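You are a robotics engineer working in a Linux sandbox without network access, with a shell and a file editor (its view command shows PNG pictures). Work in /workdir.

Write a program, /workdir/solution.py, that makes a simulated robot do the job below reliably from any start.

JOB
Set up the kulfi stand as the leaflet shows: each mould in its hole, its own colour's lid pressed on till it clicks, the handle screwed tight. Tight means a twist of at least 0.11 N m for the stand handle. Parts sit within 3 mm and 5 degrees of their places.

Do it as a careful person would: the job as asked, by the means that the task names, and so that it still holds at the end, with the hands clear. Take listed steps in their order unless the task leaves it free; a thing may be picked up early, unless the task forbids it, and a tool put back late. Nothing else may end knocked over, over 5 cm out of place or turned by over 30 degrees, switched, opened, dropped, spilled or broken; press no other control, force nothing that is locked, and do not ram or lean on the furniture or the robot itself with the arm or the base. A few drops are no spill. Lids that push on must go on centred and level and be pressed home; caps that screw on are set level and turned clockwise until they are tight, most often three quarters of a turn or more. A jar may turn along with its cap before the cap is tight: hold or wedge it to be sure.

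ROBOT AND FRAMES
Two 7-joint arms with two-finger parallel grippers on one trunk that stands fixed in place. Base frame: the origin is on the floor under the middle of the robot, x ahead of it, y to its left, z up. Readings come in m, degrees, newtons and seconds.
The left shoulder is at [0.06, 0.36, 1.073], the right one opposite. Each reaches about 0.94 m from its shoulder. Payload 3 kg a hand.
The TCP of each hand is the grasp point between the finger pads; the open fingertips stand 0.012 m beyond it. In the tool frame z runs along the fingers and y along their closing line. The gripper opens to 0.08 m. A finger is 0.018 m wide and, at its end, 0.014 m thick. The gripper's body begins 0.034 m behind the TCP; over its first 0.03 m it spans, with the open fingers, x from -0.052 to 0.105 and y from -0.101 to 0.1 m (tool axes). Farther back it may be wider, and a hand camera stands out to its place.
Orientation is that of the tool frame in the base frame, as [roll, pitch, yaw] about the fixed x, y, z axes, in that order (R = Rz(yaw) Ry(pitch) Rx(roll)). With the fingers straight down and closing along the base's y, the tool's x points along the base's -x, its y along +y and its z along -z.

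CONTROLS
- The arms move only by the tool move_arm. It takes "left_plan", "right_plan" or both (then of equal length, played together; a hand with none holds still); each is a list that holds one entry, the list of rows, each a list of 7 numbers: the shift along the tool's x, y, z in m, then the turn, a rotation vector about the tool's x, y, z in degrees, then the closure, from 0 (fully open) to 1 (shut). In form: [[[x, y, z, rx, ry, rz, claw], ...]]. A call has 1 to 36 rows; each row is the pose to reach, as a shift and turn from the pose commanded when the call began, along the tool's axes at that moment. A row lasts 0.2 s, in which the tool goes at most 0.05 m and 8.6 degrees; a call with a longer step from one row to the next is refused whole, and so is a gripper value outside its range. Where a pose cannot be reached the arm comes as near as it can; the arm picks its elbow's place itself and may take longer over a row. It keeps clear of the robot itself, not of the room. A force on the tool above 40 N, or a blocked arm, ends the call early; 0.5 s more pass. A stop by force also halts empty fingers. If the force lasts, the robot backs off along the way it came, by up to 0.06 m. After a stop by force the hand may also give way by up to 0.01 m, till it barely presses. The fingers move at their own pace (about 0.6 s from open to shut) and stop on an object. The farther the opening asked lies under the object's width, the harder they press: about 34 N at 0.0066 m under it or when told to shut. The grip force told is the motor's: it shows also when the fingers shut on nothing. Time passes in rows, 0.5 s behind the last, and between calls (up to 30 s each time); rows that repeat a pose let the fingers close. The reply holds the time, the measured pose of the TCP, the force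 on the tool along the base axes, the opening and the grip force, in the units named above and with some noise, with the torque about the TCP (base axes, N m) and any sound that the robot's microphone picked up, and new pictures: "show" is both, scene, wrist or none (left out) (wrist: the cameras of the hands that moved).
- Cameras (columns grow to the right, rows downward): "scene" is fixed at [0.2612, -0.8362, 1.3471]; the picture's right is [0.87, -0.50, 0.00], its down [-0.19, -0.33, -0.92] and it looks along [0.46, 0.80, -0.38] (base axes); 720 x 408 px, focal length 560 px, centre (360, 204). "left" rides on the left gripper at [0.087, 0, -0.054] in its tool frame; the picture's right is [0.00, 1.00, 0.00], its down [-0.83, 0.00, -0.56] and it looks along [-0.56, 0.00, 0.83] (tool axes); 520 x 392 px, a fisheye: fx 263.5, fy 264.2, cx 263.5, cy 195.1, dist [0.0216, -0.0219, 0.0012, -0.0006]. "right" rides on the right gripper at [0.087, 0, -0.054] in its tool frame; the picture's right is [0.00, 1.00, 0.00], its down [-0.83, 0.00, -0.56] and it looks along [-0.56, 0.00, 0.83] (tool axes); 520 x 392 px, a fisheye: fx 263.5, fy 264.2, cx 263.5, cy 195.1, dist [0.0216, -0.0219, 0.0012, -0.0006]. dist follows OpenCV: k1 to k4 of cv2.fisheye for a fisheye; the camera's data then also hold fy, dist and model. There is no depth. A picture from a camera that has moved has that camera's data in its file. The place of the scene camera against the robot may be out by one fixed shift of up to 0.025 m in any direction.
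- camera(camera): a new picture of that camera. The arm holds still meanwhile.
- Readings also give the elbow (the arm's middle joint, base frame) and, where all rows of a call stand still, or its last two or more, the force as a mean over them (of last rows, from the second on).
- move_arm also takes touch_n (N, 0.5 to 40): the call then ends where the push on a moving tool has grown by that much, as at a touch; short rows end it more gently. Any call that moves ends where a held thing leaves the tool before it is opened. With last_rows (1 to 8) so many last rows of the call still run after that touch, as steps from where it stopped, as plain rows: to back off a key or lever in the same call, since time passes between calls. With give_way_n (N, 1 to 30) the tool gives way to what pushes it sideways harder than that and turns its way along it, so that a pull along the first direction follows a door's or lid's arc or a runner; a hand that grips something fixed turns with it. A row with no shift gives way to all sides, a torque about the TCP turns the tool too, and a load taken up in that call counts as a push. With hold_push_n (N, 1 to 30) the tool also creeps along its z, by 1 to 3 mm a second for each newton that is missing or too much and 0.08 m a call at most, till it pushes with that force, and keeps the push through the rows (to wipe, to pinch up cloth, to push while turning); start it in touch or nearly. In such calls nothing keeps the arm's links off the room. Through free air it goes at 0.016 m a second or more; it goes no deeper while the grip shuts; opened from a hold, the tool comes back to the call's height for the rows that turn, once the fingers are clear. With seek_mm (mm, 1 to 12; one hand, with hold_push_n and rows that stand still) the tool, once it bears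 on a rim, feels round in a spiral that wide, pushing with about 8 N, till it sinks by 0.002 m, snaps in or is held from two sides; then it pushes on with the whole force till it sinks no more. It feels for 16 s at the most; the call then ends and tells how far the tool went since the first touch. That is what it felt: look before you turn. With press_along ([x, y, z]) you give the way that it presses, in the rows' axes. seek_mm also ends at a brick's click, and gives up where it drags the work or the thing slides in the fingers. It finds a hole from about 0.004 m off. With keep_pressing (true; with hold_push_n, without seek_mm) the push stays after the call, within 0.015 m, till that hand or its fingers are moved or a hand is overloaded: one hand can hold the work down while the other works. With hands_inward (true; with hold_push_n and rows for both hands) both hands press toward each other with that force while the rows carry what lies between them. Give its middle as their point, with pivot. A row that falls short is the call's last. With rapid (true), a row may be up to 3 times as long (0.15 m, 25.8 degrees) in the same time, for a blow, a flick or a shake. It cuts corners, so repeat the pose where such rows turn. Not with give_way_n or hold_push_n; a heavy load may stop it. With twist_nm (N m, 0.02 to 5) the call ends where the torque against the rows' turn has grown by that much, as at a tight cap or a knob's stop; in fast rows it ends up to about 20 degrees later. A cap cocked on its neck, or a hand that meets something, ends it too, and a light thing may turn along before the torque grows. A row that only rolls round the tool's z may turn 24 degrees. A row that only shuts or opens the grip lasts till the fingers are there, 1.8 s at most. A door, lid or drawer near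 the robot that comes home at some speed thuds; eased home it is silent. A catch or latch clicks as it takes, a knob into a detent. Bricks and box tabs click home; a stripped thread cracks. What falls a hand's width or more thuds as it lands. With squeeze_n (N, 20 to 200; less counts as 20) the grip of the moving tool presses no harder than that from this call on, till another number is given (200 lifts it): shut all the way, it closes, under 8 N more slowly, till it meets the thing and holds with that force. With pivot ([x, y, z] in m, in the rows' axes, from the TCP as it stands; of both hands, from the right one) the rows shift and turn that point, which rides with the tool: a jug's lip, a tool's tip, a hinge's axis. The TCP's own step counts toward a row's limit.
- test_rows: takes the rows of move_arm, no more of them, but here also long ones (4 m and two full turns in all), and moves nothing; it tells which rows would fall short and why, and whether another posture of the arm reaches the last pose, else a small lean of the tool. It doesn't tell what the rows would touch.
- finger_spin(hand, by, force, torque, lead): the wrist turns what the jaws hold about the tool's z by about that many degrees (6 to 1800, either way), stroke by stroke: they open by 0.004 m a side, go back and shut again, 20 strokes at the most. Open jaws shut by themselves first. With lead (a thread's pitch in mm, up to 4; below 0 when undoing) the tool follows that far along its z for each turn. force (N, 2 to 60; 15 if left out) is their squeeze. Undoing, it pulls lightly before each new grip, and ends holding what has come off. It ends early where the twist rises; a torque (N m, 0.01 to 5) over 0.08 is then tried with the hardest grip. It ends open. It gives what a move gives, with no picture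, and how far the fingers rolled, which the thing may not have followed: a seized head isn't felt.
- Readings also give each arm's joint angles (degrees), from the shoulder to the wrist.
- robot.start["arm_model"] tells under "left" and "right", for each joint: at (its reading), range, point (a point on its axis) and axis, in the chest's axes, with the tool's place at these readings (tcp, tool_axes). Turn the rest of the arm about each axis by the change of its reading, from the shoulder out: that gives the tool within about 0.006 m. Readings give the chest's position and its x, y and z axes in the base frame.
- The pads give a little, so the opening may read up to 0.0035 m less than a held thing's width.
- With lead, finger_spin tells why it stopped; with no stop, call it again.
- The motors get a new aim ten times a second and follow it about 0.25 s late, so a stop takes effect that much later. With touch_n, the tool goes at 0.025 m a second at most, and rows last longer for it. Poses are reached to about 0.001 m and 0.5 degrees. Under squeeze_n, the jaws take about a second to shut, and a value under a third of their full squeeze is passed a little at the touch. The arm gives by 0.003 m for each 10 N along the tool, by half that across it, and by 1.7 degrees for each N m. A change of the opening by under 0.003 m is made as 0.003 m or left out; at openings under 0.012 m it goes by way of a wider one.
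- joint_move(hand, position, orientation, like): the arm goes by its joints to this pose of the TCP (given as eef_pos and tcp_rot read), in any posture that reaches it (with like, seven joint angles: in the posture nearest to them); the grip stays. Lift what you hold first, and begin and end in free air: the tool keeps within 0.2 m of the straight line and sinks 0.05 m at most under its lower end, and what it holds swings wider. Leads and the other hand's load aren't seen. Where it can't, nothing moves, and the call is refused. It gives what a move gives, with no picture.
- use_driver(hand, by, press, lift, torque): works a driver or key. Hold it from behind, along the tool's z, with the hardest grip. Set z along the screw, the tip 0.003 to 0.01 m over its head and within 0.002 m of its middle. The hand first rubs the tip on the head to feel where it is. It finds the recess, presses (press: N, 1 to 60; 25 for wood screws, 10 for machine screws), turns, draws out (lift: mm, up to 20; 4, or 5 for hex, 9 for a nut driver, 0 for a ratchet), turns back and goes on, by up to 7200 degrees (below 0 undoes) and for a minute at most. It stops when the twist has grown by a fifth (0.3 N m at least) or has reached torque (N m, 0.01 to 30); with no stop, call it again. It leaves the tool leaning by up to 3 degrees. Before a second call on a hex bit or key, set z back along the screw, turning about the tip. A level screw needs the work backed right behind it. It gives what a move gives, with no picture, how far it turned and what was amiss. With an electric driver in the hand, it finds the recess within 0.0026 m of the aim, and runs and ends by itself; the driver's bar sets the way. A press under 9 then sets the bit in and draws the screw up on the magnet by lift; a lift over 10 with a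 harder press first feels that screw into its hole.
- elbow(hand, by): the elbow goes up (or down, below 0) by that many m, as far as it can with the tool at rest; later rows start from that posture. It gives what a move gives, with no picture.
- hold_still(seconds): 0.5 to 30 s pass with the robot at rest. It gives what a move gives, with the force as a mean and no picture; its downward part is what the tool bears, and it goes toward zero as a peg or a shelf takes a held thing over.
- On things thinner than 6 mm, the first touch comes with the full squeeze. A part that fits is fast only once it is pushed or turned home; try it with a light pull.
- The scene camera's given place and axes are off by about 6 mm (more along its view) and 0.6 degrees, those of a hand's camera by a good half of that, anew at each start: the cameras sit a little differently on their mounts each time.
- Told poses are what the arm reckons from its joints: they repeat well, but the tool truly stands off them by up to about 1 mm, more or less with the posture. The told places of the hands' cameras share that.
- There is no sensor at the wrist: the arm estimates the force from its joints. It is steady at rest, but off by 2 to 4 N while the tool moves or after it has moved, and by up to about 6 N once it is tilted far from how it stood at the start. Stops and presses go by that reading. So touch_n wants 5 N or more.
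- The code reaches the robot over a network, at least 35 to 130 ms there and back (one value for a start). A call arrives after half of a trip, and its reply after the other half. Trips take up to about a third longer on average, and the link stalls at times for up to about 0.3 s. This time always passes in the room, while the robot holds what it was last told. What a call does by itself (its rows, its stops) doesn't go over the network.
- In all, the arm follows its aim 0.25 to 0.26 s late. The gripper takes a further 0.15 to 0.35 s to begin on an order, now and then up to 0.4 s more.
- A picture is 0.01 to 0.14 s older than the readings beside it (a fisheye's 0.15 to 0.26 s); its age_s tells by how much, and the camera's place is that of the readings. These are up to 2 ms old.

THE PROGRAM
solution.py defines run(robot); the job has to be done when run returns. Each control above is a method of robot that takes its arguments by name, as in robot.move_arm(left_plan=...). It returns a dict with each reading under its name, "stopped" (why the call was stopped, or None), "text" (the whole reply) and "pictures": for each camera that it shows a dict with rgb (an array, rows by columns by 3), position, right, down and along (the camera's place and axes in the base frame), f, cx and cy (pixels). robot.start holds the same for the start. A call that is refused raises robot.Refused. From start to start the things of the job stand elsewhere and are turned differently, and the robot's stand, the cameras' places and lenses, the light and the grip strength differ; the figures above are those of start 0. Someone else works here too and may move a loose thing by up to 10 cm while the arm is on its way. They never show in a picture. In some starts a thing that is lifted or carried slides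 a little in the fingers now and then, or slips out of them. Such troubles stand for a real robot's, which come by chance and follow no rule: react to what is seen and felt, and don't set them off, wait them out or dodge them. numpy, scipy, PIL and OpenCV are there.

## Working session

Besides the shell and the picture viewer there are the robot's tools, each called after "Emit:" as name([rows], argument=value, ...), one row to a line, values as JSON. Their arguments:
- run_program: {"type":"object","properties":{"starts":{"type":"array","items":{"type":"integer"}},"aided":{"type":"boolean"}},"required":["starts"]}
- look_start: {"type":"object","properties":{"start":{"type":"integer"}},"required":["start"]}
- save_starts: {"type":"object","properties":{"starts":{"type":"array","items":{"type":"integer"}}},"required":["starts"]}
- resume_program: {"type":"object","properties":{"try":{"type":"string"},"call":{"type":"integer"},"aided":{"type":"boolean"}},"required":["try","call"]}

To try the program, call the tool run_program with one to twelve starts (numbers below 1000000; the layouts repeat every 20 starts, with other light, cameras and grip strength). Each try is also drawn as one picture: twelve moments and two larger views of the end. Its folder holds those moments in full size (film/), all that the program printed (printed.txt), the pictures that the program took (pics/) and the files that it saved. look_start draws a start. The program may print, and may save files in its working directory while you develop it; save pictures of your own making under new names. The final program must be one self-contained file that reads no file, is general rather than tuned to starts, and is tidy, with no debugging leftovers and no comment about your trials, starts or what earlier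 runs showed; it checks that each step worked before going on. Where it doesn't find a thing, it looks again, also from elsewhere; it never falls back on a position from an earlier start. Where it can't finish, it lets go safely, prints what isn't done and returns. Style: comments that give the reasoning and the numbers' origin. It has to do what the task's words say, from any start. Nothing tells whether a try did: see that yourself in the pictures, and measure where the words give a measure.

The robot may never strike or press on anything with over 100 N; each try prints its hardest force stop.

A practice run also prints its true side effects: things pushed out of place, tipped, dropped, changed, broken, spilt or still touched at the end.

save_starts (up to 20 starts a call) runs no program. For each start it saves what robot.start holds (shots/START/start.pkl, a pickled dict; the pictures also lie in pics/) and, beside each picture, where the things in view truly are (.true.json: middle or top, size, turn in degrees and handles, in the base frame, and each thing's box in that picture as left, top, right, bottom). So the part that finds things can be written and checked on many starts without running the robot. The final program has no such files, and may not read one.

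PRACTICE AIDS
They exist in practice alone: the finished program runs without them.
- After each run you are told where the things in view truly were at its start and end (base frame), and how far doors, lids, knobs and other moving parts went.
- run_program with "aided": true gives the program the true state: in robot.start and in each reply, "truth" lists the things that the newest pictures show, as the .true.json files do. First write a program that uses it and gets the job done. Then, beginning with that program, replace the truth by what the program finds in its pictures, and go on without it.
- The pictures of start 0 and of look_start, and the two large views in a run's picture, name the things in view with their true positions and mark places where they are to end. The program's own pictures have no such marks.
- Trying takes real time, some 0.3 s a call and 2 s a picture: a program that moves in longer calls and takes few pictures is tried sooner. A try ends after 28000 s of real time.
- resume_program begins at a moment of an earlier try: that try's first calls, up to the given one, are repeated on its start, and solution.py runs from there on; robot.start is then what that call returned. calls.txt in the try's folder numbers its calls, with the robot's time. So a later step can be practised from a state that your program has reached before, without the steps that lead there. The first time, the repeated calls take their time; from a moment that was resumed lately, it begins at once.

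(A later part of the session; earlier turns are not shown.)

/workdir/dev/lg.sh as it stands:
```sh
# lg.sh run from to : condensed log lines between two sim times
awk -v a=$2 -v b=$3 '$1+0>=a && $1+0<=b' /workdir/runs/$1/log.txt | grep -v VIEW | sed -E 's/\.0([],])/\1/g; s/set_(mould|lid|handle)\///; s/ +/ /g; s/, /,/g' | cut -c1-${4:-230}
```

Emit:
run_program(starts=[801,806,811,815], aided=true)

```text
start 801: the program ran to its end; ended at 998 s after 431 calls; force stops 0; side effects: none; picture: runs/021_start801/film.png
truly, at the start (base frame, m): kulfi stand middle [0.741, 0.087, 0.907], turned -82.0 degrees; green kulfi mould middle [0.783, 0.41, 0.882], turned -88.0 degrees; orange kulfi mould middle [0.783, 0.33, 0.882], turned -88.0 degrees; pink kulfi mould middle [0.783, 0.25, 0.882], turned -88.0 degrees; green kulfi mould middle [0.782, -0.17, 0.882], turned -88.0 degrees; orange kulfi mould middle [0.782, -0.25, 0.882], turned -88.0 degrees; pink kulfi mould middle [0.782, -0.09, 0.882], turned -88.0 degrees; green mould lid middle [0.678, 0.25, 0.873], turned 180.0 degrees; orange mould lid middle [0.678, 0.41, 0.873], turned 180.0 degrees; pink mould lid middle [0.678, 0.33, 0.873], turned 180.0 degrees; green mould lid middle [0.678, -0.17, 0.873], turned 180.0 degrees; orange mould lid middle [0.678, -0.25, 0.873], turned 180.0 degrees; pink mould lid middle [0.678, -0.09, 0.873], turned 180.0 degrees; stand handle middle [0.714, -0.354, 0.902], turned -153.0 degrees; kitchen scale tare button middle [0.664, 0.525, 0.879], slid to -0.0 (shut 0.0, open 0.002); grey tray middle [0.74, -0.17, 0.866], turned -90.0 degrees
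truly, at the end (base frame, m): kulfi stand middle [0.739, 0.09, 0.907], turned -88.0 degrees; green kulfi mould middle [0.741, 0.03, 0.916], turned 129.0 degrees; orange kulfi mould middle [0.762, 0.265, 0.882], turned -175.0 degrees; pink kulfi mould middle [0.688, 0.058, 0.916], turned 114.0 degrees; green kulfi mould middle [0.736, 0.15, 0.916], turned 77.0 degrees; orange kulfi mould middle [0.792, 0.061, 0.916], turned 63.0 degrees; pink kulfi mould middle [0.79, 0.121, 0.916], turned 77.0 degrees; green mould lid middle [0.736, 0.15, 0.955], turned 159.0 degrees; orange mould lid middle [0.792, 0.061, 0.955], turned 102.0 degrees; pink mould lid middle [0.79, 0.121, 0.955], turned 134.0 degrees; green mould lid middle [0.741, 0.03, 0.955], turned -161.0 degrees; orange mould lid middle [0.678, -0.25, 0.873], turned 180.0 degrees; pink mould lid middle [0.688, 0.058, 0.955], turned 174.0 degrees; stand handle middle [0.739, 0.09, 0.98], turned -115.0 degrees; grey tray middle [0.74, -0.17, 0.866], turned -90.0 degrees; kitchen scale tare button middle [0.664, 0.525, 0.879], slid to -0.0 (shut 0.0, open 0.002)
truly, parts that move: kitchen scale tare button slides from 0 (shut) to 2 (open) mm: -0 at the start, -0 to -0 on the way, -0 at the end
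243 INJECT orange mould 2 [-6.0, 92.0, 115.0]
252 Setback: the orange mould slipped out of the left hand.
280 Setback: there is no room to take the orange mould.
308 Setback: there is no room to take the orange mould.
336 Setback: there is no room to take the orange mould.
376 Setback: the left arm fell short.
462 Setback: the left arm fell short.
464 On the way back, a move of the left arm was refused: row 1 steps farther than a row can; nothing moved.
466 On the way back, a move of the left arm was refused: row 1 steps farther than a row can; nothing moved.
508 Setback: there is no room to take the orange mould.
537 Setback: there is no room to take the orange mould.
566 Setback: there is no room to take the orange mould.
594 Setback: there is no room to take the orange mould.
641 Setback: the left hand missed the orange lid.
676 INJECT orange lid 5 [-0.0, 254.0, 118.0]
684 Setback: the orange lid slipped out of the left hand.
820 INJECT white handle None [-17.0, -331.0, 118.0]
828 Setback: the white handle slipped out of the right hand.
998 Not done: the orange mould at 150 degrees is not in its hole.

start 806: the program ran to its end; ended at 1505 s after 647 calls; force stops 0; side effects: none; picture: runs/021_start806/film.png
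truly, at the start (base frame, m): kulfi stand middle [0.681, -0.074, 0.907], turned -86.0 degrees; green kulfi mould middle [0.731, 0.247, 0.882], turned -89.0 degrees; orange kulfi mould middle [0.73, 0.167, 0.882], turned -89.0 degrees; pink kulfi mould middle [0.728, 0.087, 0.882], turned -89.0 degrees; green kulfi mould middle [0.725, -0.318, 0.882], turned -91.0 degrees; orange kulfi mould middle [0.72, -0.398, 0.882], turned -91.0 degrees; pink kulfi mould middle [0.729, -0.238, 0.882], turned -91.0 degrees; green mould lid middle [0.624, 0.089, 0.873], turned 179.0 degrees; orange mould lid middle [0.627, 0.249, 0.873], turned 179.0 degrees; pink mould lid middle [0.625, 0.169, 0.873], turned 179.0 degrees; green mould lid middle [0.62, -0.312, 0.873], turned 177.0 degrees; orange mould lid middle [0.616, -0.392, 0.873], turned 177.0 degrees; pink mould lid middle [0.625, -0.232, 0.873], turned 177.0 degrees; stand handle middle [0.696, -0.498, 0.902], turned 170.0 degrees; blue tray middle [0.687, 0.168, 0.866], turned -91.0 degrees; kitchen scale tare button middle [0.614, 0.375, 0.879], slid to -0.0 (shut 0.0, open 0.002)
truly, at the end (base frame, m): kulfi stand middle [0.679, -0.075, 0.907], turned -88.0 degrees; green kulfi mould middle [0.681, -0.135, 0.916], turned 137.0 degrees; orange kulfi mould middle [0.731, -0.103, 0.916], turned 160.0 degrees; pink kulfi mould middle [0.73, -0.044, 0.916], turned 128.0 degrees; green kulfi mould middle [0.694, -0.289, 0.882], turned -162.0 degrees; orange kulfi mould middle [0.625, -0.047, 0.916], turned 31.0 degrees; pink kulfi mould middle [0.628, -0.108, 0.916], turned 65.0 degrees; green mould lid middle [0.624, 0.089, 0.873], turned 179.0 degrees; orange mould lid middle [0.625, -0.047, 0.955], turned 103.0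 degrees; pink mould lid middle [0.628, -0.108, 0.955], turned 139.0 degrees; green mould lid middle [0.648, -0.246, 0.873], turned -137.0 degrees; orange mould lid middle [0.731, -0.103, 0.955], turned -128.0 degrees; pink mould lid middle [0.73, -0.044, 0.955], turned -168.0 degrees; stand handle middle [0.632, -0.077, 0.963], turned -176.0 degrees; grey tray middle [0.682, -0.316, 0.866], turned -93.0 degrees; blue tray middle [0.687, 0.168, 0.866], turned -91.0 degrees
truly, parts that move: kitchen scale tare button slides from 0 (shut) to 2 (open) mm: -0 at the start, -0 to -0 on the way, -0 at the end
On the way back, a move of the right arm was refused: row 1 steps farther than a row can; nothing moved.
449 On the way back, a move of the right arm was refused: row 1 steps farther than a row can; nothing moved.
504 Setback: the right arm fell short.
506 On the way back, a move of the right arm was refused: row 1 steps farther than a row can; nothing moved.
508 On the way back, a move of the right arm was refused: row 1 steps farther than a row can; nothing moved.
553 Setback: the right arm fell short.
556 On the way back, a move of the right arm was refused: row 1 steps farther than a row can; nothing moved.
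558 On the way back, a move of the right arm was refused: row 1 steps farther than a row can; nothing moved.
613 Setback: the right arm fell short.
614 On the way back, a move of the right arm was refused: row 1 steps farther than a row can; nothing moved.
616 On the way back, a move of the right arm was refused: row 1 steps farther than a row can; nothing moved.
670 Setback: the right arm fell short.
673 On the way back, a move of the right arm was refused: row 1 steps farther than a row can; nothing moved.
674 On the way back, a move of the right arm was refused: row 1 steps farther than a row can; nothing moved.
730 Setback: the right arm fell short.
732 On the way back, a move of the right arm was refused: row 1 steps farther than a row can; nothing moved.
735 On the way back, a move of the right arm was refused: row 1 steps farther than a row can; nothing moved.
788 Setback: the right arm fell short.
790 On the way back, a move of the right arm was refused: row 1 steps farther than a row can; nothing moved.
792 On the way back, a move of the right arm was refused: row 1 steps farther than a row can; nothing moved.
878 INJECT green lid 4 [-14.0, -107.0, 118.0]
884 Setback: the green lid slipped out of the right hand.
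950 Setback: the green lid does not go on.
1022 Setback: the green lid does not go on.
1095 Setback: the green lid does not go on.
1168 Setback: the green lid does not go on.
1262 INJECT white handle None [5.0, -114.0, 118.0]
1270 Setback: the white handle slipped out of the right hand.
1332 Setback: the white handle is not clear from close by.
1390 Setback: the white handle does not sit in its place.
1448 Setback: no loose white handle was found.
1505 Setback: the white handle is no longer where it was.
1505 Not done: the green mould at -90 degrees has no lid; the green mould at 90 degrees is not in its hole; the handle is not on.

start 811: the program ran to its end; ended at 1223 s after 573 calls; force stops 0; side effects: none; picture: runs/021_start811/film.png
truly, at the start (base frame, m): kulfi stand middle [0.679, -0.062, 0.907], turned -83.0 degrees; green kulfi mould middle [0.716, 0.267, 0.882], turned -86.0 degrees; orange kulfi mould middle [0.718, 0.187, 0.882], turned -86.0 degrees; pink kulfi mould middle [0.719, 0.107, 0.882], turned -86.0 degrees; green kulfi mould middle [0.732, -0.32, 0.882], turned -88.0 degrees; orange kulfi mould middle [0.732, -0.4, 0.882], turned -88.0 degrees; pink kulfi mould middle [0.732, -0.24, 0.882], turned -88.0 degrees; green mould lid middle [0.615, 0.105, 0.873], turned -179.0 degrees; orange mould lid middle [0.612, 0.265, 0.873], turned -179.0 degrees; pink mould lid middle [0.613, 0.185, 0.873], turned -179.0 degrees; green mould lid middle [0.628, -0.32, 0.873], turned 180.0 degrees; orange mould lid middle [0.628, -0.4, 0.873], turned 180.0 degrees; pink mould lid middle [0.628, -0.24, 0.873], turned -180.0 degrees; stand handle middle [0.666, -0.522, 0.902], turned -148.0 degrees; blue tray middle [0.675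, 0.186, 0.866], turned -89.0 degrees; kitchen scale tare button middle [0.614, 0.375, 0.879], slid to -0.0 (shut 0.0, open 0.002)
truly, at the end (base frame, m): kulfi stand middle [0.696, -0.056, 0.907], turned -100.0 degrees; green kulfi mould middle [0.686, -0.114, 0.916], turned -174.0 degrees; orange kulfi mould middle [0.742, -0.094, 0.916], turned 150.0 degrees; pink kulfi mould middle [0.752, -0.035, 0.916], turned 114.0 degrees; green kulfi mould middle [0.707, 0.002, 0.916], turned 78.0 degrees; orange kulfi mould middle [0.651, -0.018, 0.916], turned 42.0 degrees; pink kulfi mould middle [0.64, -0.076, 0.916], turned 51.0 degrees; green mould lid middle [0.707, 0.002, 0.955], turned 172.0 degrees; orange mould lid middle [0.651, -0.018, 0.955], turned -142.0 degrees; pink mould lid middle [0.752, -0.035, 0.955], turned 130.0 degrees; green mould lid middle [0.626, -0.324, 0.873], turned -180.0 degrees; orange mould lid middle [0.742, -0.094, 0.955], turned -134.0 degrees; pink mould lid middle [0.686, -0.115, 0.956], turned -143.0 degrees; stand handle middle [0.696, -0.056, 0.98], turned -85.0 degrees; blue tray middle [0.675, 0.187, 0.866], turned -89.0 degrees; grey tray middle [0.69, -0.32, 0.866], turned -90.0 degrees
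truly, parts that move: kitchen scale tare button slides from 0 (shut) to 2 (open) mm: -0 at the start, -0 to -0 on the way, -0 at the end
44 INJECT pink mould 0 [51.0, 174.0, 79.0]
51 Setback: the pink mould slipped out of the left hand.
366 INJECT pink lid 0 [7.0, -57.0, 118.0]
373 Setback: the pink lid slipped out of the right hand.
509 Setback: the green lid does not go on.
575 Setback: the green lid does not go on.
640 Setback: the green lid does not go on.
704 Setback: the green lid does not go on.
770 Setback: the green lid does not go on.
807 Setback: no loose pink lid was found.
844 Setback: no loose pink lid was found.
884 Setback: no loose pink lid was found.
921 Setback: no loose pink lid was found.
959 Setback: no loose pink lid was found.
1020 INJECT white handle None [-25.0, -448.0, 118.0]
1027 Setback: the white handle slipped out of the right hand.
1223 Not done: the green mould at -90 degrees has no lid; the pink mould at -150 degrees has no lid.

start 815: the program ran to its end; ended at 1074 s after 435 calls; force stops 0; side effects: none; picture: runs/021_start815/film.png
truly, at the start (base frame, m): kulfi stand middle [0.63, -0.021, 0.907], turned -88.0 degrees; green kulfi mould middle [0.67, 0.295, 0.882], turned -88.0 degrees; orange kulfi mould middle [0.669, 0.215, 0.882], turned -88.0 degrees; pink kulfi mould middle [0.668, 0.135, 0.882], turned -88.0 degrees; green kulfi mould middle [0.68, -0.281, 0.882], turned -87.0 degrees; orange kulfi mould middle [0.681, -0.361, 0.882], turned -87.0 degrees; pink kulfi mould middle [0.68, -0.201, 0.882], turned -87.0 degrees; green mould lid middle [0.563, 0.137, 0.873], turned 179.0 degrees; orange mould lid middle [0.566, 0.297, 0.873], turned 179.0 degrees; pink mould lid middle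 [0.564, 0.217, 0.873], turned 179.0 degrees; green mould lid middle [0.576, -0.281, 0.873], turned -180.0 degrees; orange mould lid middle [0.576, -0.361, 0.873], turned -180.0 degrees; pink mould lid middle [0.575, -0.201, 0.873], turned -180.0 degrees; stand handle middle [0.673, -0.481, 0.902], turned -173.0 degrees; blue tray middle [0.626, 0.216, 0.866], turned -91.0 degrees; kitchen scale tare button middle [0.564, 0.425, 0.879], slid to -0.0 (shut 0.0, open 0.002)
truly, at the end (base frame, m): kulfi stand middle [0.617, -0.005, 0.907], turned -82.0 degrees; green kulfi mould middle [0.625, -0.062, 0.916], turned 143.0 degrees; orange kulfi mould middle [0.673, -0.026, 0.916], turned 136.0 degrees; pink kulfi mould middle [0.57, -0.041, 0.916], turned 115.0 degrees; green kulfi mould middle [0.608, 0.054, 0.916], turned 96.0 degrees; orange kulfi mould middle [0.562, 0.017, 0.916], turned 61.0 degrees; pink kulfi mould middle [0.702, -0.084, 0.878], turned -58.0 degrees; green mould lid middle [0.608, 0.054, 0.955], turned -162.0 degrees; orange mould lid middle [0.562, 0.017, 0.955], turned 84.0 degrees; pink mould lid middle [0.565, 0.216, 0.873], turned 179.0 degrees; green mould lid middle [0.625, -0.063, 0.955], turned -148.0 degrees; orange mould lid middle [0.673, -0.026, 0.955], turned -150.0 degrees; pink mould lid middle [0.57, -0.041, 0.955], turned 135.0 degrees; stand handle middle [0.639, -0.11, 0.876], turned -163.0 degrees; kitchen scale tare button middle [0.564, 0.425, 0.879], slid to -0.0 (shut 0.0, open 0.002); grey tray middle [0.638, -0.281, 0.866], turned -90.0 degrees
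truly, parts that move: kitchen scale tare button slides from 0 (shut) to 2 (open) mm: -0 at the start, -0 to -0 on the way, -0 at the end
47 INJECT pink mould 0 [21.0, -111.0, 109.0]
56 Setback: the pink mould slipped out of the right hand.
86 Setback: there is no room to take the pink mould.
120 Setback: there is no room to take the pink mould.
155 Setback: there is no room to take the pink mould.
189 Setback: there is no room to take the pink mould.
444 Setback: there is no room to take the pink mould.
482 Setback: there is no room to take the pink mould.
516 Setback: there is no room to take the pink mould.
554 Setback: there is no room to take the pink mould.
589 Setback: there is no room to take the pink mould.
713 INJECT green lid 1 [-54.0, 141.0, 72.0]
719 Setback: the green lid slipped out of the left hand.
771 INJECT white handle None [17.0, -147.0, 118.0]
780 Setback: the white handle slipped out of the right hand.
855 Setback: no loose white handle was found.
892 Setback: no loose white handle was found.
929 Setback: no loose white handle was found.
1074 Setback: no loose white handle was found.
1074 Not done: the pink mould at 30 degrees is not in its hole; the handle is not on.
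```

```bash
cd /workdir && sh dev/lg.sh 021_start801 355 385 330; echo ...; sh dev/lg.sh 021_start801 440 475 330
```

```text
 356.3 #138 l _f/pick/close_in/measure_loose 14 [768.4,275,1060.5] [166.3,0.2,-80.1] w 0.0799 F [1.4,-0.4,-0.1] T -0.1 q [6,46,0,48,3,98,106] miss [-0.1,-0.3,0.5]
 361.1 #139 l _f/pick/close_in/measure_loose 5 {'touch_n': 10} [779.2,324.6,978.1] [166.3,0.1,-80.3] w 0.0799 F [1,-0.6,-0.5] T 0.06 q [2,48,-1,57,3,88,101] miss [-0.2,0.2,-0.1]
 364.4 #140 l _f/pick/close_in/measure_loose 4 {'touch_n': 10} [773.8,274.8,957.9] [166.3,0.1,-80.3] w 0.0799 F [0.9,-1.2,-0.6] T 0.0 q [6,48,-0,60,4,85,105] miss [0.4,0.1,-0.3]
 364.4 #140 PICK left mould orange merit -2.8 [100,-0,14] [754.4,304.7,888.5] [-0.04,0.99,0.15] err [-0.7,-0.8,0.1] tilt 81.6/81
 365.9 #141 l _f/pick 1 [768.4,275.5,939.1] [166,0.4,-80.3] w 0.0587 F [2.5,-0.8,0.2] T -0.08 q [6,48,-0,64,4,82,105] miss [0.2,0.5,-0.1]
 368.5 #142 l _f/pick 10 {'touch_n': 10} [757.3,273.4,893.1] [166.3,0.4,-80.2] w 0.0587 F [0,1.3,5.4] T 0.01 q [6,47,-0,71,4,75,105] miss [0.9,0.1,2.5]
 370.7 #143 l _f/pick 2 {'squeeze_n': 24} [757.2,273.2,892.6] [166.4,0.2,-80.4] w 0.0347 F [1.9,0.4,4.5] T -0.03 q [6,47,-0,72,4,74,104]
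 371.9 #144 l _f/pick 3 [763.3,274.2,919.7] [166.1,0.1,-80.4] w 0.0347 F [0,-0.2,-0.6] T 0.0 q [6,47,-0,68,4,79,104] miss [-0.6,-0.2,-1.3]
 375.6 #145 l _f/hand_over 26 [754.6,249.9,1044] [158.3,4.9,-59.9] w 0.0347 F [1.4,-0.8,0.2] T 0.01 q [21,65,-56,30,55,118,120] left hand out of reach,approached as far as the arm can: row 7 (row 7: joint 7 at its end (1 is at the shoulder); short by 0.007 m and 6.0 degrees) miss [58,157,-26.3]
 375.6 #145 PRINT Setback: the left arm fell short.
 376.5 #146 l recover/withdraw 1 [739.4,252.6,1058.9] [158.2,5,-59.9] w 0.0347 F [1.4,-0.6,-1.1] T -0.11 q [31,61,-66,44,58,118,113] miss [-0.4,0.4,-1.1]
 378.8 #147 l recover/withdraw/put_down 8 [756.7,273.9,931.1] [166.5,0.3,-80.5] w 0.0347 F [0.9,-0.7,-0.2] T -0.05 q [42,65,-66,67,56,93,83] miss [0.3,0.6,0.5]
 382.4 #148 l recover/withdraw/put_down 14 {'touch_n': 7} [757,273.8,892.5] [166.4,0.3,-80.5] w 0.0347 F [0.8,0.1,1.3] T 0.05 q [42,67,-64,68,56,90,83] stopped in row 14 (left hand): the force on the tool changed by as much as was asked; the commanded pose now lies on the row's line,as far along as t miss [0.6,0.5,1.9]
 383.9 #149 l recover/withdraw/put_down 2 [757,273.4,894.6] [166.7,0.2,-80.5] w 0.0591 F [-1.5,-0.3,5] T -0.05 q [42,67,-64,69,56,90,82]
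...
 443.2 #173 l _f/pick/close_in/measure_loose 14 [771.1,275.1,1059.7] [173,0,-79.9] w 0.0799 F [0.8,-0.5,0.9] T -0.18 q [38,52,-59,61,42,94,90] miss [0.2,0,-0.3]
 448.0 #174 l _f/pick/close_in/measure_loose 5 {'touch_n': 10} [776.5,324.2,979] [173,-0.1,-80.2] w 0.0799 F [1.4,-1,0.8] T -0.02 q [37,56,-58,69,45,85,83] miss [-0.4,-0.5,0.1]
 451.2 #175 l _f/pick/close_in/measure_loose 4 {'touch_n': 10} [771,274.8,958.5] [173,-0.1,-80.2] w 0.0799 F [2.2,-0.6,0.6] T 0.09 q [42,57,-58,71,47,83,86] miss [0.1,-0.3,-0.4]
 451.2 #175 PICK left mould orange merit -1.4 [100,-0,7] [760.4,306.4,888.4] [-0.06,0.99,0.15] err [-0.8,-1,-0] tilt 81.6/81
 452.8 #176 l _f/pick 1 [768.4,275.5,939.3] [173.1,0.3,-80.6] w 0.0614 F [0.4,-0.9,0.6] T 0.09 q [42,57,-58,73,47,81,85] miss [0.3,-0.3,-0]
 455.6 #177 l _f/pick 11 {'touch_n': 10} [762,274.7,889.6] [173.1,0.3,-80.6] w 0.0581 F [2.1,-0.7,1.4] T 0.02 q [43,59,-55,77,48,76,84] miss [-0.1,-0.1,-0.1]
 457.8 #178 l _f/pick 2 {'squeeze_n': 24} [762.2,275.2,889.8] [173.1,0.3,-80.5] w 0.0343 F [2.6,-0.1,0.8] T 0.07 q [43,59,-55,77,48,76,84]
 458.9 #179 l _f/pick 2 [765.7,275,919.1] [173.1,0.3,-80.5] w 0.0343 F [1,-0.4,-0.2] T -0.1 q [43,58,-57,75,48,79,84] miss [0.1,-0.3,-0.3]
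 462.0 #180 l _f/hand_over 27 [752.6,241.6,1045.9] [162.1,5.6,-52.4] w 0.0343 F [1.6,-1.1,0.8] T -0.18 q [35,67,-78,47,69,116,119] left hand out of reach,approached as far as the arm can: row 9 (row 9: joint 7 at its end (1 is at the shoulder); short by 0.006 m and 6.0 degrees) miss [56.9,150.8,-22.8]
 462.0 #180 PRINT Setback: the left arm fell short.
 462.9 #181 l recover/withdraw 1 [752.1,241.8,1059.6] [162.2,5.6,-52.4] w 0.0343 F [1.9,-1,0.8] T -0.08 q [34,75,-98,44,89,125,119] miss [-0.5,0.2,-0.4]
 463.7 #182 l recover/withdraw/put_down 36 [752.1,242,1059.6] [162.2,5.5,-51.9] w 0.0343 F [1.6,-1.2,0.9] T -0.11 q [34,75,-98,44,89,125,119] left hand out of reach,approached as far as the arm can: row 1 (row 1: joint 7 at its end (1 is at the shoulder); short by 0.001 m and 7.0 degrees)
 463.7 #182 PRINT On the way back,a move of the left arm was refused: row 1 steps farther than a row can; nothing moved.
 464.7 #183 l recover/withdraw 1 [752.1,242,1059.6] [162.2,5.5,-51.9] w 0.0343 F [1.6,-1.2,0.9] T -0.1 q [34,75,-98,44,89,125,119] miss [0,0,-0.4]
 465.5 #184 l recover/withdraw/put_down 36 [751,242,1059.2] [162.6,5.5,-51.5] w 0.0343 F [2.1,-0.8,1.1] T -0.12 q [35,75,-99,46,89,125,118] left hand out of reach,approached as far as the arm can: row 1 (row 1: joint 7 at its end (1 is at the shoulder); short by 0.001 m and 7.0 degrees)
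 465.5 #184 PRINT On the way back,a move of the left arm was refused: row 1 steps farther than a row can; nothing moved.
 469.7 #185 l recover 0 {'hand': 'left','position': [0.6657311203361507,0.3978354422417214,1.1119999999999999],'orientation': [180,5.000000000000007,180],'like': [1.6,-14.8,-1.2,121.7,-0.3,73.1,0.5]} [665.2,397.7,1111.7] [-180,4.8,-179.7] w 0.0343 F [1,-0.5,0.2] T -0.01 q [1,6,-5,106,1,63,-4]
 470.6 #186 l recover/withdraw 1 [665.4,397.6,1111.6] [-180,4.8,179.9] w 0.0343 F [1,-0.1,0.1] T 0.05 q [1,6,-5,106,1,63,-4] miss [0.2,-0.1,-0.1]
 474.8 #187 l recover/withdraw/put_down 18 [763.1,274.5,930.9] [173.3,-0.1,-80.7] w 0.034 F [1.6,-0.5,0.6] T 0.02 q [14,41,-10,78,9,68,101] miss [1,-0.3,1.2]
```

```bash
cd /workdir && cut -c1-150 runs/021_start806/printed.txt | head -8; sh dev/lg.sh 021_start806 300 455 300 | grep -v 'STAND\|SEATED' | head -60
```

```text
285 INJECT green mould 1 [-2.0, -100.0, 114.0]
294 Setback: the green mould slipped out of the right hand.
332 Setback: the right arm fell short.
334 On the way back, a move of the right arm was refused: row 1 steps farther than a row can; nothing moved.
335 On the way back, a move of the right arm was refused: row 1 steps farther than a row can; nothing moved.
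388 Setback: the right arm fell short.
390 On the way back, a move of the right arm was refused: row 1 steps farther than a row can; nothing moved.
392 On the way back, a move of the right arm was refused: row 1 steps farther than a row can; nothing moved.
 301.5 #130 r _f/look_at_place 13 [674.6,-14.5,1029.7] [179.9,10.1,-150.8] w 0.0499 F [-0.5,-0.6,2] T 0.03 q [24,24,6,94,-3,52,2] miss [-0.3,1.6,-0.3]
 304.4 #131 r _f/park 11 [606.3,-384.7,1112.2] [179.9,5.2,-179.9] w 0.0499 F [0.6,-2.2,0] T 0.03 q [5,-5,-8,119,-0,60,-2] miss [-0.3,0,0.2]
 305.5 #132 l _f/survey 3 [607.7,234.7,1112.9] [180,4.8,179.8] w 0.0499 F [1.5,-1.8,-1.5] T 0.05 q [-7,-2,20,116,-0,62,13] miss [1.1,-0.6,0.9]
 308.2 #133 r _f/survey 3 [606.7,-384.6,1111.5] [-180,5.1,-179.8] w 0.0499 F [-0.4,-2.8,-1.6] T -0.04 q [5,-4,-8,119,-0,60,-2] miss [0.1,0.1,-0.5]
 308.2 #133 LOOSE [('lp',[625,168,881]),('lo',[627,247,881]),('lg',[622,89,881]),('mg',[689,-334,888]),('lp',[625,-232,881]),('lo',[616,-392,881]),('lg',[620,-312,881]),('hw',[696,-499,939])]
 308.2 #133 PICK right mould green merit 9.6 [-102,-10,0] [688.9,-333.8,888.5] [-0.2,-0.97,0.16] err [0.7,0.7,-0.5] tilt 80.9/81
 313.6 #134 r _f/pick/close_in/measure_loose 14 [697.8,-290.5,1059.1] [-179.8,9.9,77.9] w 0.0798 F [-1.3,-2.5,-0.2] T 0.16 q [14,19,-6,94,-8,71,113] miss [-0.1,-0.4,-0.9]
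 318.5 #135 r _f/pick/close_in/measure_loose 5 {'touch_n': 10} [703.5,-340.3,977.4] [-179.8,9.9,78.2] w 0.0798 F [-1.6,-1.1,1.7] T 0.11 q [11,23,-8,100,-7,59,110] miss [0.1,-0.5,0.1]
 321.6 #136 r _f/pick/close_in/measure_loose 4 {'touch_n': 10} [697.8,-290.2,957.1] [-179.8,9.9,78.6] w 0.0798 F [0.1,-2.1,-0.1] T 0.05 q [14,25,-7,101,-8,58,114] miss [-0.1,-0.1,-0.2]
 321.6 #136 PICK right mould green merit 10.4 [-102,0,0] [688.8,-332.2,889.2] [-0.2,-0.97,0.13] err [0.6,2.5,1.5] tilt 82.4/81
 322.8 #137 r _f/pick 2 [695.1,-301.2,940.3] [179.9,0.2,78.4] w 0.0619 F [0.1,-1.3,0.3] T 0.27 q [9,24,-4,106,2,50,106] miss [-0.1,-0,0.3]
 325.6 #138 r _f/pick 11 {'touch_n': 10} [695.4,-301,889.2] [179.9,0.3,78.4] w 0.0559 F [1.4,-1.8,0.9] T 0.18 q [9,28,-4,107,2,44,106] miss [0.2,0.2,-0.8]
 327.5 #139 r _f/pick 2 {'squeeze_n': 24} [695.3,-300.9,889.5] [179.9,0.4,78.4] w 0.0338 F [1.2,-2.1,0.4] T 0.2 q [9,28,-4,107,2,45,106]
 328.5 #140 r _f/pick 2 [695.2,-301.1,918.9] [-180,0.4,78.4] w 0.0338 F [-0.1,-1.3,-1] T 0.15 q [9,26,-4,107,2,48,106] miss [-0.1,-0.1,-0.7]
 331.9 #141 r _f/hand_over 27 [679,-239.4,1048.4] [-163.7,8.2,37.2] w 0.0338 F [-0.2,-1.5,-0.5] T 0.12 q [57,78,-104,79,81,124,119] right hand out of reach,approached as far as the arm can: row 11 (row 11: joint 7 at its end (1 is at the shoulder); short by 0.008 m and 6.0 degrees miss [42.4,-162.4,
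 331.9 #141 PRINT Setback: the right arm fell short.
 332.7 #142 r recover/withdraw 1 [678.9,-241.2,1059.4] [-163.9,8.1,37] w 0.0338 F [1.1,-0.4,-1.2] T 0.03 q [55,82,-109,78,86,128,119] miss [-0.1,-1.8,-0.6]
 333.5 #143 r recover/withdraw/put_down 36 [679.1,-241,1059.5] [-163.9,8.1,37] w 0.0338 F [1.1,-0.3,-1.2] T 0.03 q [55,82,-109,78,86,128,119] right hand out of reach,approached as far as the arm can: row 1 (row 1: joint 7 at its end (1 is at the shoulder); short by 0.002 m and 7.0 degrees)
 333.5 #143 PRINT On the way back,a move of the right arm was refused: row 1 steps farther than a row can; nothing moved.
 334.3 #144 r recover/withdraw 1 [679.1,-241,1059.5] [-163.9,8.1,37] w 0.0338 F [1.1,-0.3,-1.2] T 0.06 q [55,82,-109,78,86,128,119] miss [0,0,-0.5]
 335.1 #145 r recover/withdraw/put_down 36 [679.1,-240.9,1060.1] [-163.9,8.1,37] w 0.0338 F [0.6,-2.2,-2.2] T 0.02 q [55,82,-109,78,86,128,119] right hand out of reach,approached as far as the arm can: row 1 (row 1: joint 7 at its end (1 is at the shoulder); short by 0.001 m and 7.0 degrees)
 335.1 #145 PRINT On the way back,a move of the right arm was refused: row 1 steps farther than a row can; nothing moved.
 339.7 #146 r recover 0 {'hand': 'right','position': [0.6065726528421098,-0.3847010976689129,1.1119999999999999],'orientation': [180,5.000000000000007,180],'like': [6.9,-24.7,7.1,124.1,3,80.4,12.8]} [606.4,-384.6,1111.5] [-180,5,179.7] w 0.0338 F [-0.5,-0.8,0] T -0.04 q [14,-5,-17,119,-1,60,-1]
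 340.5 #147 r recover/withdraw 1 [606.1,-384.6,1111.7] [-180,5,179.7] w 0.0338 F [-0.4,-1.1,-0.3] T -0.05 q [15,-5,-17,119,-1,60,-1] miss [-0.3,0,0.2]
 344.7 #148 r recover/withdraw/put_down 18 [694.5,-301.1,930.1] [179.8,-0.1,78.9] w 0.0338 F [-0.5,-1.5,-0.8] T 0.19 q [15,25,-11,107,6,49,103] miss [-0.7,0.1,0.1]
 348.0 #149 r recover/withdraw/put_down 14 {'touch_n': 7} [694.7,-300.6,890.6] [179.8,0,78.4] w 0.0338 F [0.3,-1.2,1] T 0.03 q [15,28,-10,108,7,45,102] miss [-0.5,0.6,0.6]
 349.4 #150 r recover/withdraw/put_down 2 [694.7,-300.7,890.5] [179.9,0,78.4] w 0.0598 F [0.3,-1.1,1.1] T 0.03 q [15,28,-10,108,7,45,102]
 350.4 #151 r recover/withdraw 2 [695.6,-301.2,940.5] [179.8,0,78.4] w 0.0598 F [0.7,-0.8,-1] T -0.04 q [16,24,-11,106,6,50,103] miss [0.8,-0.3,0.2]
 354.3 #152 r recover/withdraw/park 17 [607.6,-384.8,1112.5] [179.8,4.9,-179.6] w 0.0598 F [1.5,-1.4,0] T 0.05 q [9,-4,-11,118,-0,61,-3] miss [1,-0.1,0.5]
 357.5 #153 r _f/look_at_place 13 [676.2,-14.6,1029.5] [179.8,9.8,-150.9] w 0.0499 F [0.3,-1.9,0.2] T 0.02 q [25,25,5,94,-3,52,2] miss [1.6,0.1,-0.5]
 360.5 #154 r _f/park 11 [606.7,-385.1,1112.8] [-179.9,5,179.7] w 0.0499 F [-2.1,-1.5,1.6] T -0.12 q [6,-5,-9,119,-1,61,-2] miss [0.2,-0,0.8]
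 361.7 #155 l _f/survey 3 [606.6,235,1112.1] [180,4.8,179.8] w 0.0499 F [-0.5,-2.6,-0.3] T 0.09 q [-7,-2,20,116,-0,61,13] miss [0.1,0.1,0.1]
 364.5 #156 r _f/survey 3 [606.4,-385.1,1111.8] [-179.8,5,179.8] w 0.0499 F [-0.3,-1,1.1] T -0.01 q [6,-4,-9,119,-1,60,-2] miss [-0.1,-0,-0.2]
 364.5 #156 LOOSE [('lp',[625,167,881]),('lo',[627,247,881]),('lg',[622,88,881]),('mg',[688,-333,888]),('lp',[625,-232,881]),('lo',[616,-392,881]),('lg',[621,-312,881]),('hw',[696,-499,939])]
 364.5 #156 PICK right mould green merit 9.7 [-102,0,0] [688.5,-333.4,888.5] [-0.2,-0.97,0.16] err [1.3,0.2,-0.5] tilt 80.9/81
 369.9 #157 r _f/pick/close_in/measure_loose 14 [694.5,-302.3,1060.4] [-179.8,-0.1,78.2] w 0.0798 F [-0.1,-1.1,0.6] T 0.02 q [13,16,-8,99,3,65,105] miss [-0.4,0.1,0.4]
 374.7 #158 r _f/pick/close_in/measure_loose 5 {'touch_n': 10} [699.3,-352.3,978.5] [180,-0.2,78.3] w 0.0798 F [0.1,0.4,0.9] T 0.12 q [12,21,-12,104,6,55,99] miss [-0.1,-0.1,0.1]
 377.9 #159 r _f/pick/close_in/measure_loose 4 {'touch_n': 10} [695.2,-302.7,958.3] [180,-0.2,78.3] w 0.0798 F [0,-3.4,1.1] T 0.13 q [15,22,-11,106,6,52,103] miss [0.3,-0.3,-0.1]
 377.9 #159 PICK right mould green merit 9.5 [-102,0,0] [688.1,-332.7,888.9] [-0.2,-0.97,0.15] err [0.8,0.8,0.1] tilt 81.2/81
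 379.4 #160 r _f/pick 1 [694.8,-301.6,939] [180,0.4,78.7] w 0.0559 F [-1.2,-0.1,-0.2] T 0.17 q [15,24,-11,106,5,50,103] miss [0.3,0.2,0.1]
 382.1 #161 r _f/pick 11 {'touch_n': 10} [694.8,-301.6,888.7] [180,0.4,78.7] w 0.0559 F [0.8,-1.5,1.1] T 0.27 q [15,29,-10,107,6,45,102] miss [0.3,0.2,-0.2]
 383.9 #162 r _f/pick 2 {'squeeze_n': 24} [694.7,-301.8,889] [179.7,0,78.3] w 0.0343 F [0.5,-0.2,1.1] T 0.38 q [15,28,-10,108,7,44,103]
 384.9 #163 r _f/pick 2 [694.2,-301.6,919] [179.7,0,78.3] w 0.0341 F [0.9,-2.1,-1.1] T 0.1 q [15,26,-11,107,6,48,103] miss [-0.5,-0,0.2]
 388.3 #164 r _f/hand_over 27 [678.8,-239.9,1047.8] [-164.7,8,36.6] w 0.0341 F [-0.8,-1.4,-0.3] T 0.15 q [57,78,-104,80,80,122,119] right hand out of reach,approached as far as the arm can: row 11 (row 11: joint 7 at its end (1 is at the shoulder); short by 0.008 m and 6.0 degrees miss [42.3,-162.4,
 388.3 #164 PRINT Setback: the right arm fell short.
 389.1 #165 r recover/withdraw 1 [678.7,-240.6,1059.4] [-164.5,8.1,36.7] w 0.0341 F [0.3,-3,-1.7] T 0.09 q [56,81,-108,79,84,127,119] miss [-0.1,-0.7,-0.6]
 389.9 #166 r recover/withdraw/put_down 36 [678.8,-240.5,1059.8] [-164.5,8,36.7] w 0.0341 F [0.7,-2.9,-1.6] T 0.11 q [56,81,-108,79,84,127,119] right hand out of reach,approached as far as the arm can: row 1 (row 1: joint 7 at its end (1 is at the shoulder); short by 0.001 m and 7.0 degrees)
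 389.9 #166 PRINT On the way back,a move of the right arm was refused: row 1 steps farther than a row can; nothing moved.
 390.7 #167 r recover/withdraw 1 [678.8,-240.6,1059.8] [-164.5,8,36.7] w 0.0341 F [0.7,-3,-1.6] T 0.11 q [56,81,-108,79,84,127,119] miss [0,-0.1,-0.2]
 391.5 #168 r recover/withdraw/put_down 36 [678.8,-240.6,1059.8] [-164.5,8,36.7] w 0.0341 F [0.7,-2.9,-1.6] T 0.12 q [56,81,-108,79,84,127,119] right hand out of reach,approached as far as the arm can: row 1 (row 1: joint 7 at its end (1 is at the shoulder); short by 0.001 m and 7.0 degrees)
 391.5 #168 PRINT On the way back,a move of the right arm was refused: row 1 steps farther than a row can; nothing moved.
 396.3 #169 r recover 0 {'hand': 'right','position': [0.60651908530502,-0.38507481761742457,1.1119999999999999],'orientation': [180,5.000000000000007,180],'like': [6.9,-24.7,7.1,124.1,3,80.4,12.8]} [606.9,-385.1,1112.2] [179.9,5.2,179.9] w 0.0341 F [-0.5,-1.3,-0.8] T -0.06 q [13,-5,-15,119,-1,60,-2]
 397.1 #170 r recover/withdraw 1 [606.9,-385.2,1111.8] [179.9,5.2,179.9] w 0.0341 F [-0.4,-1.2,-0.6] T -0.07 q [13,-5,-15,119,-1,60,-2] miss [0,-0.1,-0.4]
 401.4 #171 r recover/withdraw/put_down 18 [693.4,-301.7,928.7] [-179.8,0,78.7] w 0.0341 F [-0.7,-1.2,0] T 0.06 q [17,25,-13,107,7,49,102] miss [-1.1,0.1,-0.2]
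 405.1 #172 r recover/withdraw/put_down 14 {'touch_n': 7} [693.8,-302.1,889.2] [-179.8,0.1,78.7] w 0.0341 F [-0.7,-1.8,1.4] T 0.19 q [15,28,-10,107,7,45,102] stopped in row 14 (right hand): the force on the tool changed by as much as was asked; the commanded pose now lies on the row's line,as far al
 406.4 #173 r recover/withdraw/put_down 2 [693.7,-302.1,889.2] [-179.8,0.1,78.2] w 0.0601 F [-1,-1.3,0.4] T 0.17 q [15,28,-10,107,7,45,102]
 407.4 #174 r recover/withdraw 2 [694,-301.7,939.5] [-179.8,0.1,78.2] w 0.0601 F [-1.2,-1,-1.5] T -0.13 q [16,24,-11,106,6,51,103] miss [0,0.3,0.3]
 411.6 #175 r recover/withdraw/park 18 [606.2,-385.1,1112] [179.9,5.3,-180] w 0.0601 F [0.6,-0.2,-1.6] T -0.01 q [9,-5,-12,119,-1,60,-2] miss [-0.3,-0,0]
 414.7 #176 r _f/look_at_place 13 [674.7,-15,1029.6] [-179.9,9.8,-150.8] w 0.0502 F [-0.4,-0.1,-0.1] T 0.06 q [25,24,5,94,-3,52,2] miss [0.1,0.1,-0.4]
 417.6 #177 r _f/park 11 [606.9,-384.6,1111.3] [179.8,5.1,-179.9] w 0.0502 F [-0.7,0,1] T 0.11 q [7,-4,-9,119,-0,60,-2] miss [-0.1,-0.1,-0.7]
```

```bash
cd /workdir && sh dev/lg.sh 021_start801 255 356 230 | grep 'PICK\|PRINT\|hand_over\|put_down\|[lr] _f/pick ' ; echo; sh dev/lg.sh 021_start806 884 955 200 | grep 'PICK\|PRINT\|HELD\|lower_on '; echo; grep -n 'slipped' runs/01[0-9]*/log.txt | cut -c1-160 | head -30; cat /tmp/sl.py | head -30
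```

```text
 265.9 #110 PICK left mould orange merit -3.4 [100,-0,14] [755,304,888.5] [-0.04,0.99,0.16] err [-0.2,-1.4,-0.5] tilt 80.9/81
 279.6 #113 PICK left mould orange merit -3.3 [99,-0,14] [754.4,304.5,888.9] [-0.04,0.99,0.15] err [-0.9,-1,0.1] tilt 81.2/81
 279.6 #113 PRINT Setback: there is no room to take the orange mould.
 294.2 #119 PICK left mould orange merit -3.3 [100,-0,14] [754.9,303.9,888.5] [-0.05,0.99,0.16] err [-0,-1.5,-0.5] tilt 80.9/81
 308.3 #122 PICK left mould orange merit -3.1 [99,-0,14] [754.3,304.8,888.4] [-0.04,0.99,0.14] err [-0.8,-0.7,0.1] tilt 81.8/81
 308.3 #122 PRINT Setback: there is no room to take the orange mould.
 322.7 #128 PICK left mould orange merit -3.4 [100,-0,14] [754.8,303.8,888.5] [-0.05,0.99,0.16] err [-0.2,-1.6,-0.5] tilt 80.9/81
 336.2 #131 PICK left mould orange merit -3.2 [100,-0,14] [754.3,304.5,888.7] [-0.04,0.99,0.15] err [-0.9,-0.9,-0] tilt 81.2/81
 336.2 #131 PRINT Setback: there is no room to take the orange mould.
 350.7 #137 PICK left mould orange merit -3.4 [100,-0,14] [754.8,303.6,888.5] [-0.05,0.99,0.16] err [-0.2,-1.8,-0.5] tilt 80.9/81

 884.4 #369 PRINT Setback: the green lid slipped out of the right hand.
 896.3 #375 PICK right lid green merit 7.1 [30,-10,0] [647,-243.8,881.5] [0,0,1] err [1,1.2,0] tilt 0.0/180
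 908.1 #378 PICK right lid green merit 7.6 [30,-10,0] [646.1,-244.6,883.5] [0,0,1] err [0,0.4,2] tilt 0.3/180
 917.7 #383 HELD lid q 0.85 change [-0.2,-0.5,1.2] [0.4,0.6,-0.1] | fit err [0.1,0.5,1] tilt 0.9/180 | prior err [-0.3,0.9,2.2] tilt 0.2/180 
 919.0 #384 r _f/seat_lid/lower_on 2 [678.6,-133.3,984.4] [-179.9,10.1,-164.8] w 0.0447 F [0.9,-2,1.6] T -0.03 q [24,19,-4,109,1,42,5] miss [-0.2,0.9,-0.5]
 920.6 #385 r _f/seat_lid/lower_on 10 {'touch_n': 7} [678.8,-133,979.1] [179.9,10.3,-164.8] w 0.0447 F [-1,-1.2,0.7] T 0.07 q [24,20,-4,109,1,41,5] stopped in row 5 (right hand): the force on the tool
 921.4 #386 r _f/seat_lid/lower_on 1 [678.2,-134,1007.8] [179.9,10.3,-164.8] w 0.0447 F [-0.1,-0.8,-0.7] T -0.09 q [24,18,-4,108,0,45,5] miss [-0.6,-1,-0.1]
 922.6 #387 HELD lid q 0.83 change [-0.4,-0.5,0.7] [0.4,1.3,-0.1] | fit err [0.6,-0.3,0.9] tilt 1.3/180 | prior err [0.1,0.2,1.5] tilt 0.1/180 
 923.9 #388 r _f/seat_lid/lower_on 2 [678.7,-134.5,984.4] [179.9,10.3,-165.3] w 0.0447 F [1.1,-2,0.6] T 0.04 q [24,19,-4,109,1,42,5] miss [-0.2,-0.3,-0.8]
 925.4 #389 r _f/seat_lid/lower_on 10 {'touch_n': 7} [679,-134.5,979.2] [179.9,10.3,-165.3] w 0.0447 F [0.4,-0.4,2] T 0.11 q [24,20,-4,109,1,41,5] stopped in row 5 (right hand): the force on the tool 
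 926.4 #390 r _f/seat_lid/lower_on 1 [679.2,-135.1,1008.1] [179.9,10.3,-165.3] w 0.0447 F [-0.4,0.5,-0.3] T -0.01 q [24,18,-4,108,0,45,5] miss [0.2,-0.6,-0.1]
 927.5 #391 HELD lid q 0.92 change [-0.2,-0.3,0.1] [0.3,1.5,-0] | fit err [-0,0,1.1] tilt 1.5/179 | prior err [-0.1,0.3,1.2] tilt 0.5/179 
 928.9 #392 r _f/seat_lid/lower_on 2 [678.5,-134.2,984.9] [179.9,10.3,-164.8] w 0.0447 F [-0.5,-1.4,-0.8] T 0.1 q [24,19,-4,109,1,42,5] miss [-0.2,-0.3,-0.3]
 930.4 #393 r _f/seat_lid/lower_on 10 {'touch_n': 7} [678.6,-133.7,979.3] [179.9,10.4,-164.9] w 0.0447 F [-0.2,-0.9,0.8] T 0.12 q [24,20,-4,109,1,41,5] stopped in row 5 (right hand): the force on the 
 947.8 #394 r _f/seat_lid/lower_on 2 {'hold_push_n': 10,'seek_mm': 4} [678.7,-132.5,978.9] [179.8,10.4,-165.2] w 0.0447 F [0.1,-2.6,8.5] T -0.18 q [23,20,-3,109,0,41,5] the right tool went since the f
 948.5 #395 r _f/seat_lid/lower_on 1 [678.6,-132.5,978.9] [179.9,10.4,-165.2] w 0.0447 F [2.6,-1.6,3.5] T -0.19 q [23,20,-3,109,0,41,5] miss [-0.1,0,0]
 949.5 #396 r _f/seat_lid/lower_on 1 [678,-131.4,1007.9] [-179.9,10,-165.1] w 0.0447 F [-1.4,-1,-0.4] T -0.13 q [23,18,-3,107,-0,45,6] miss [-0.6,1.1,-0.3]
 949.5 #396 PRINT Setback: the green lid does not go on.

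runs/013_start200/log.txt:88: 114.7 #48 PRINT Setback: the orange mould slipped out of the left hand.
runs/013_start200/log.txt:306: 414.9 #176 PRINT Setback: the orange lid slipped out of the right hand.
runs/013_start205/log.txt:105: 138.3 #61 PRINT Setback: the green mould slipped out of the left hand.
runs/013_start205/log.txt:269: 360.6 #158 PRINT Setback: the pink lid slipped out of the left hand.
runs/013_start205/log.txt:431: 550.3 #248 PRINT Setback: the white handle slipped out of the right hand.
runs/013_start207/log.txt:105: 138.7 #61 PRINT Setback: the green mould slipped out of the left hand.
runs/013_start207/log.txt:314: 405.6 #182 PRINT Setback: the green lid slipped out of the right hand.
runs/013_start207/log.txt:444: 543.9 #252 PRINT Setback: the white handle slipped out of the right hand.
runs/013_start213/log.txt:107: 144.5 #63 PRINT Setback: the green mould slipped out of the left hand.
runs/013_start213/log.txt:360: 467.6 #208 PRINT Setback: the orange lid slipped out of the left hand.
runs/013_start213/log.txt:434: 552.3 #249 PRINT Setback: the white handle slipped out of the right hand.
runs/013_start216/log.txt:268: 367.9 #157 PRINT Setback: the orange lid slipped out of the right hand.
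runs/013_start216/log.txt:407: 527.7 #234 PRINT Setback: the white handle slipped out of the right hand.
runs/013_start218/log.txt:217: 290.4 #129 PRINT Setback: the green mould slipped out of the right hand.
runs/013_start218/log.txt:394: 498.6 #227 PRINT Setback: the green lid slipped out of the left hand.
runs/013_start218/log.txt:444: 555.5 #255 PRINT Setback: the white handle slipped out of the right hand.
runs/015_start200/log.txt:448: 581.7 #259 PRINT Setback: the white handle slipped out of the right hand.
runs/015_start205/log.txt:562: 712.3 #334 PRINT Setback: the white handle slipped out of the right hand.
runs/015_start213/log.txt:487: 614.1 #287 PRINT Setback: the white handle slipped out of the right hand.
runs/015_start218/log.txt:513: 641.1 #302 PRINT Setback: the white handle slipped out of the right hand.
runs/016_start314/log.txt:71:  93.4 #40 PRINT On the way back, the orange mould slipped out of the right hand.
runs/017_start566/log.txt:36:  42.5 #19 PRINT Setback: the pink mould slipped out of the left hand.
import re,glob,sys,numpy as np
for f in sorted(glob.glob('/workdir/runs/'+(sys.argv[1] if len(sys.argv)>1 else '01[2-9]')+'_*/log.txt')):
    L=open(f).read().split('\n'); out=[]
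    for i,l in enumerate(L):
        m=re.search(r'^ *(\S+) #\d+ HELD (\w+) q (\S+) change (\[.*?\]) (\[.*?\])',l)
        if m:
            d,r=np.array(eval(m.group(4))),np.array(eval(m.group(5))); ho='hand_over' in L[i-1]
            if float(m.group(3))<0.6 or (np.hypot(d[0],d[2])>(5.5 if ho else 4) or abs(r[1])>6): out.append('%.0f %s%s q%s (%.0f,%.0f) %.0f°'%(float(m.group(1)),m.group(2)[0],'H' if ho else '',m.group(3),d[0],d[2],r[1]))
    if out: print(f.split('/')[-2],'; '.join(out))
```

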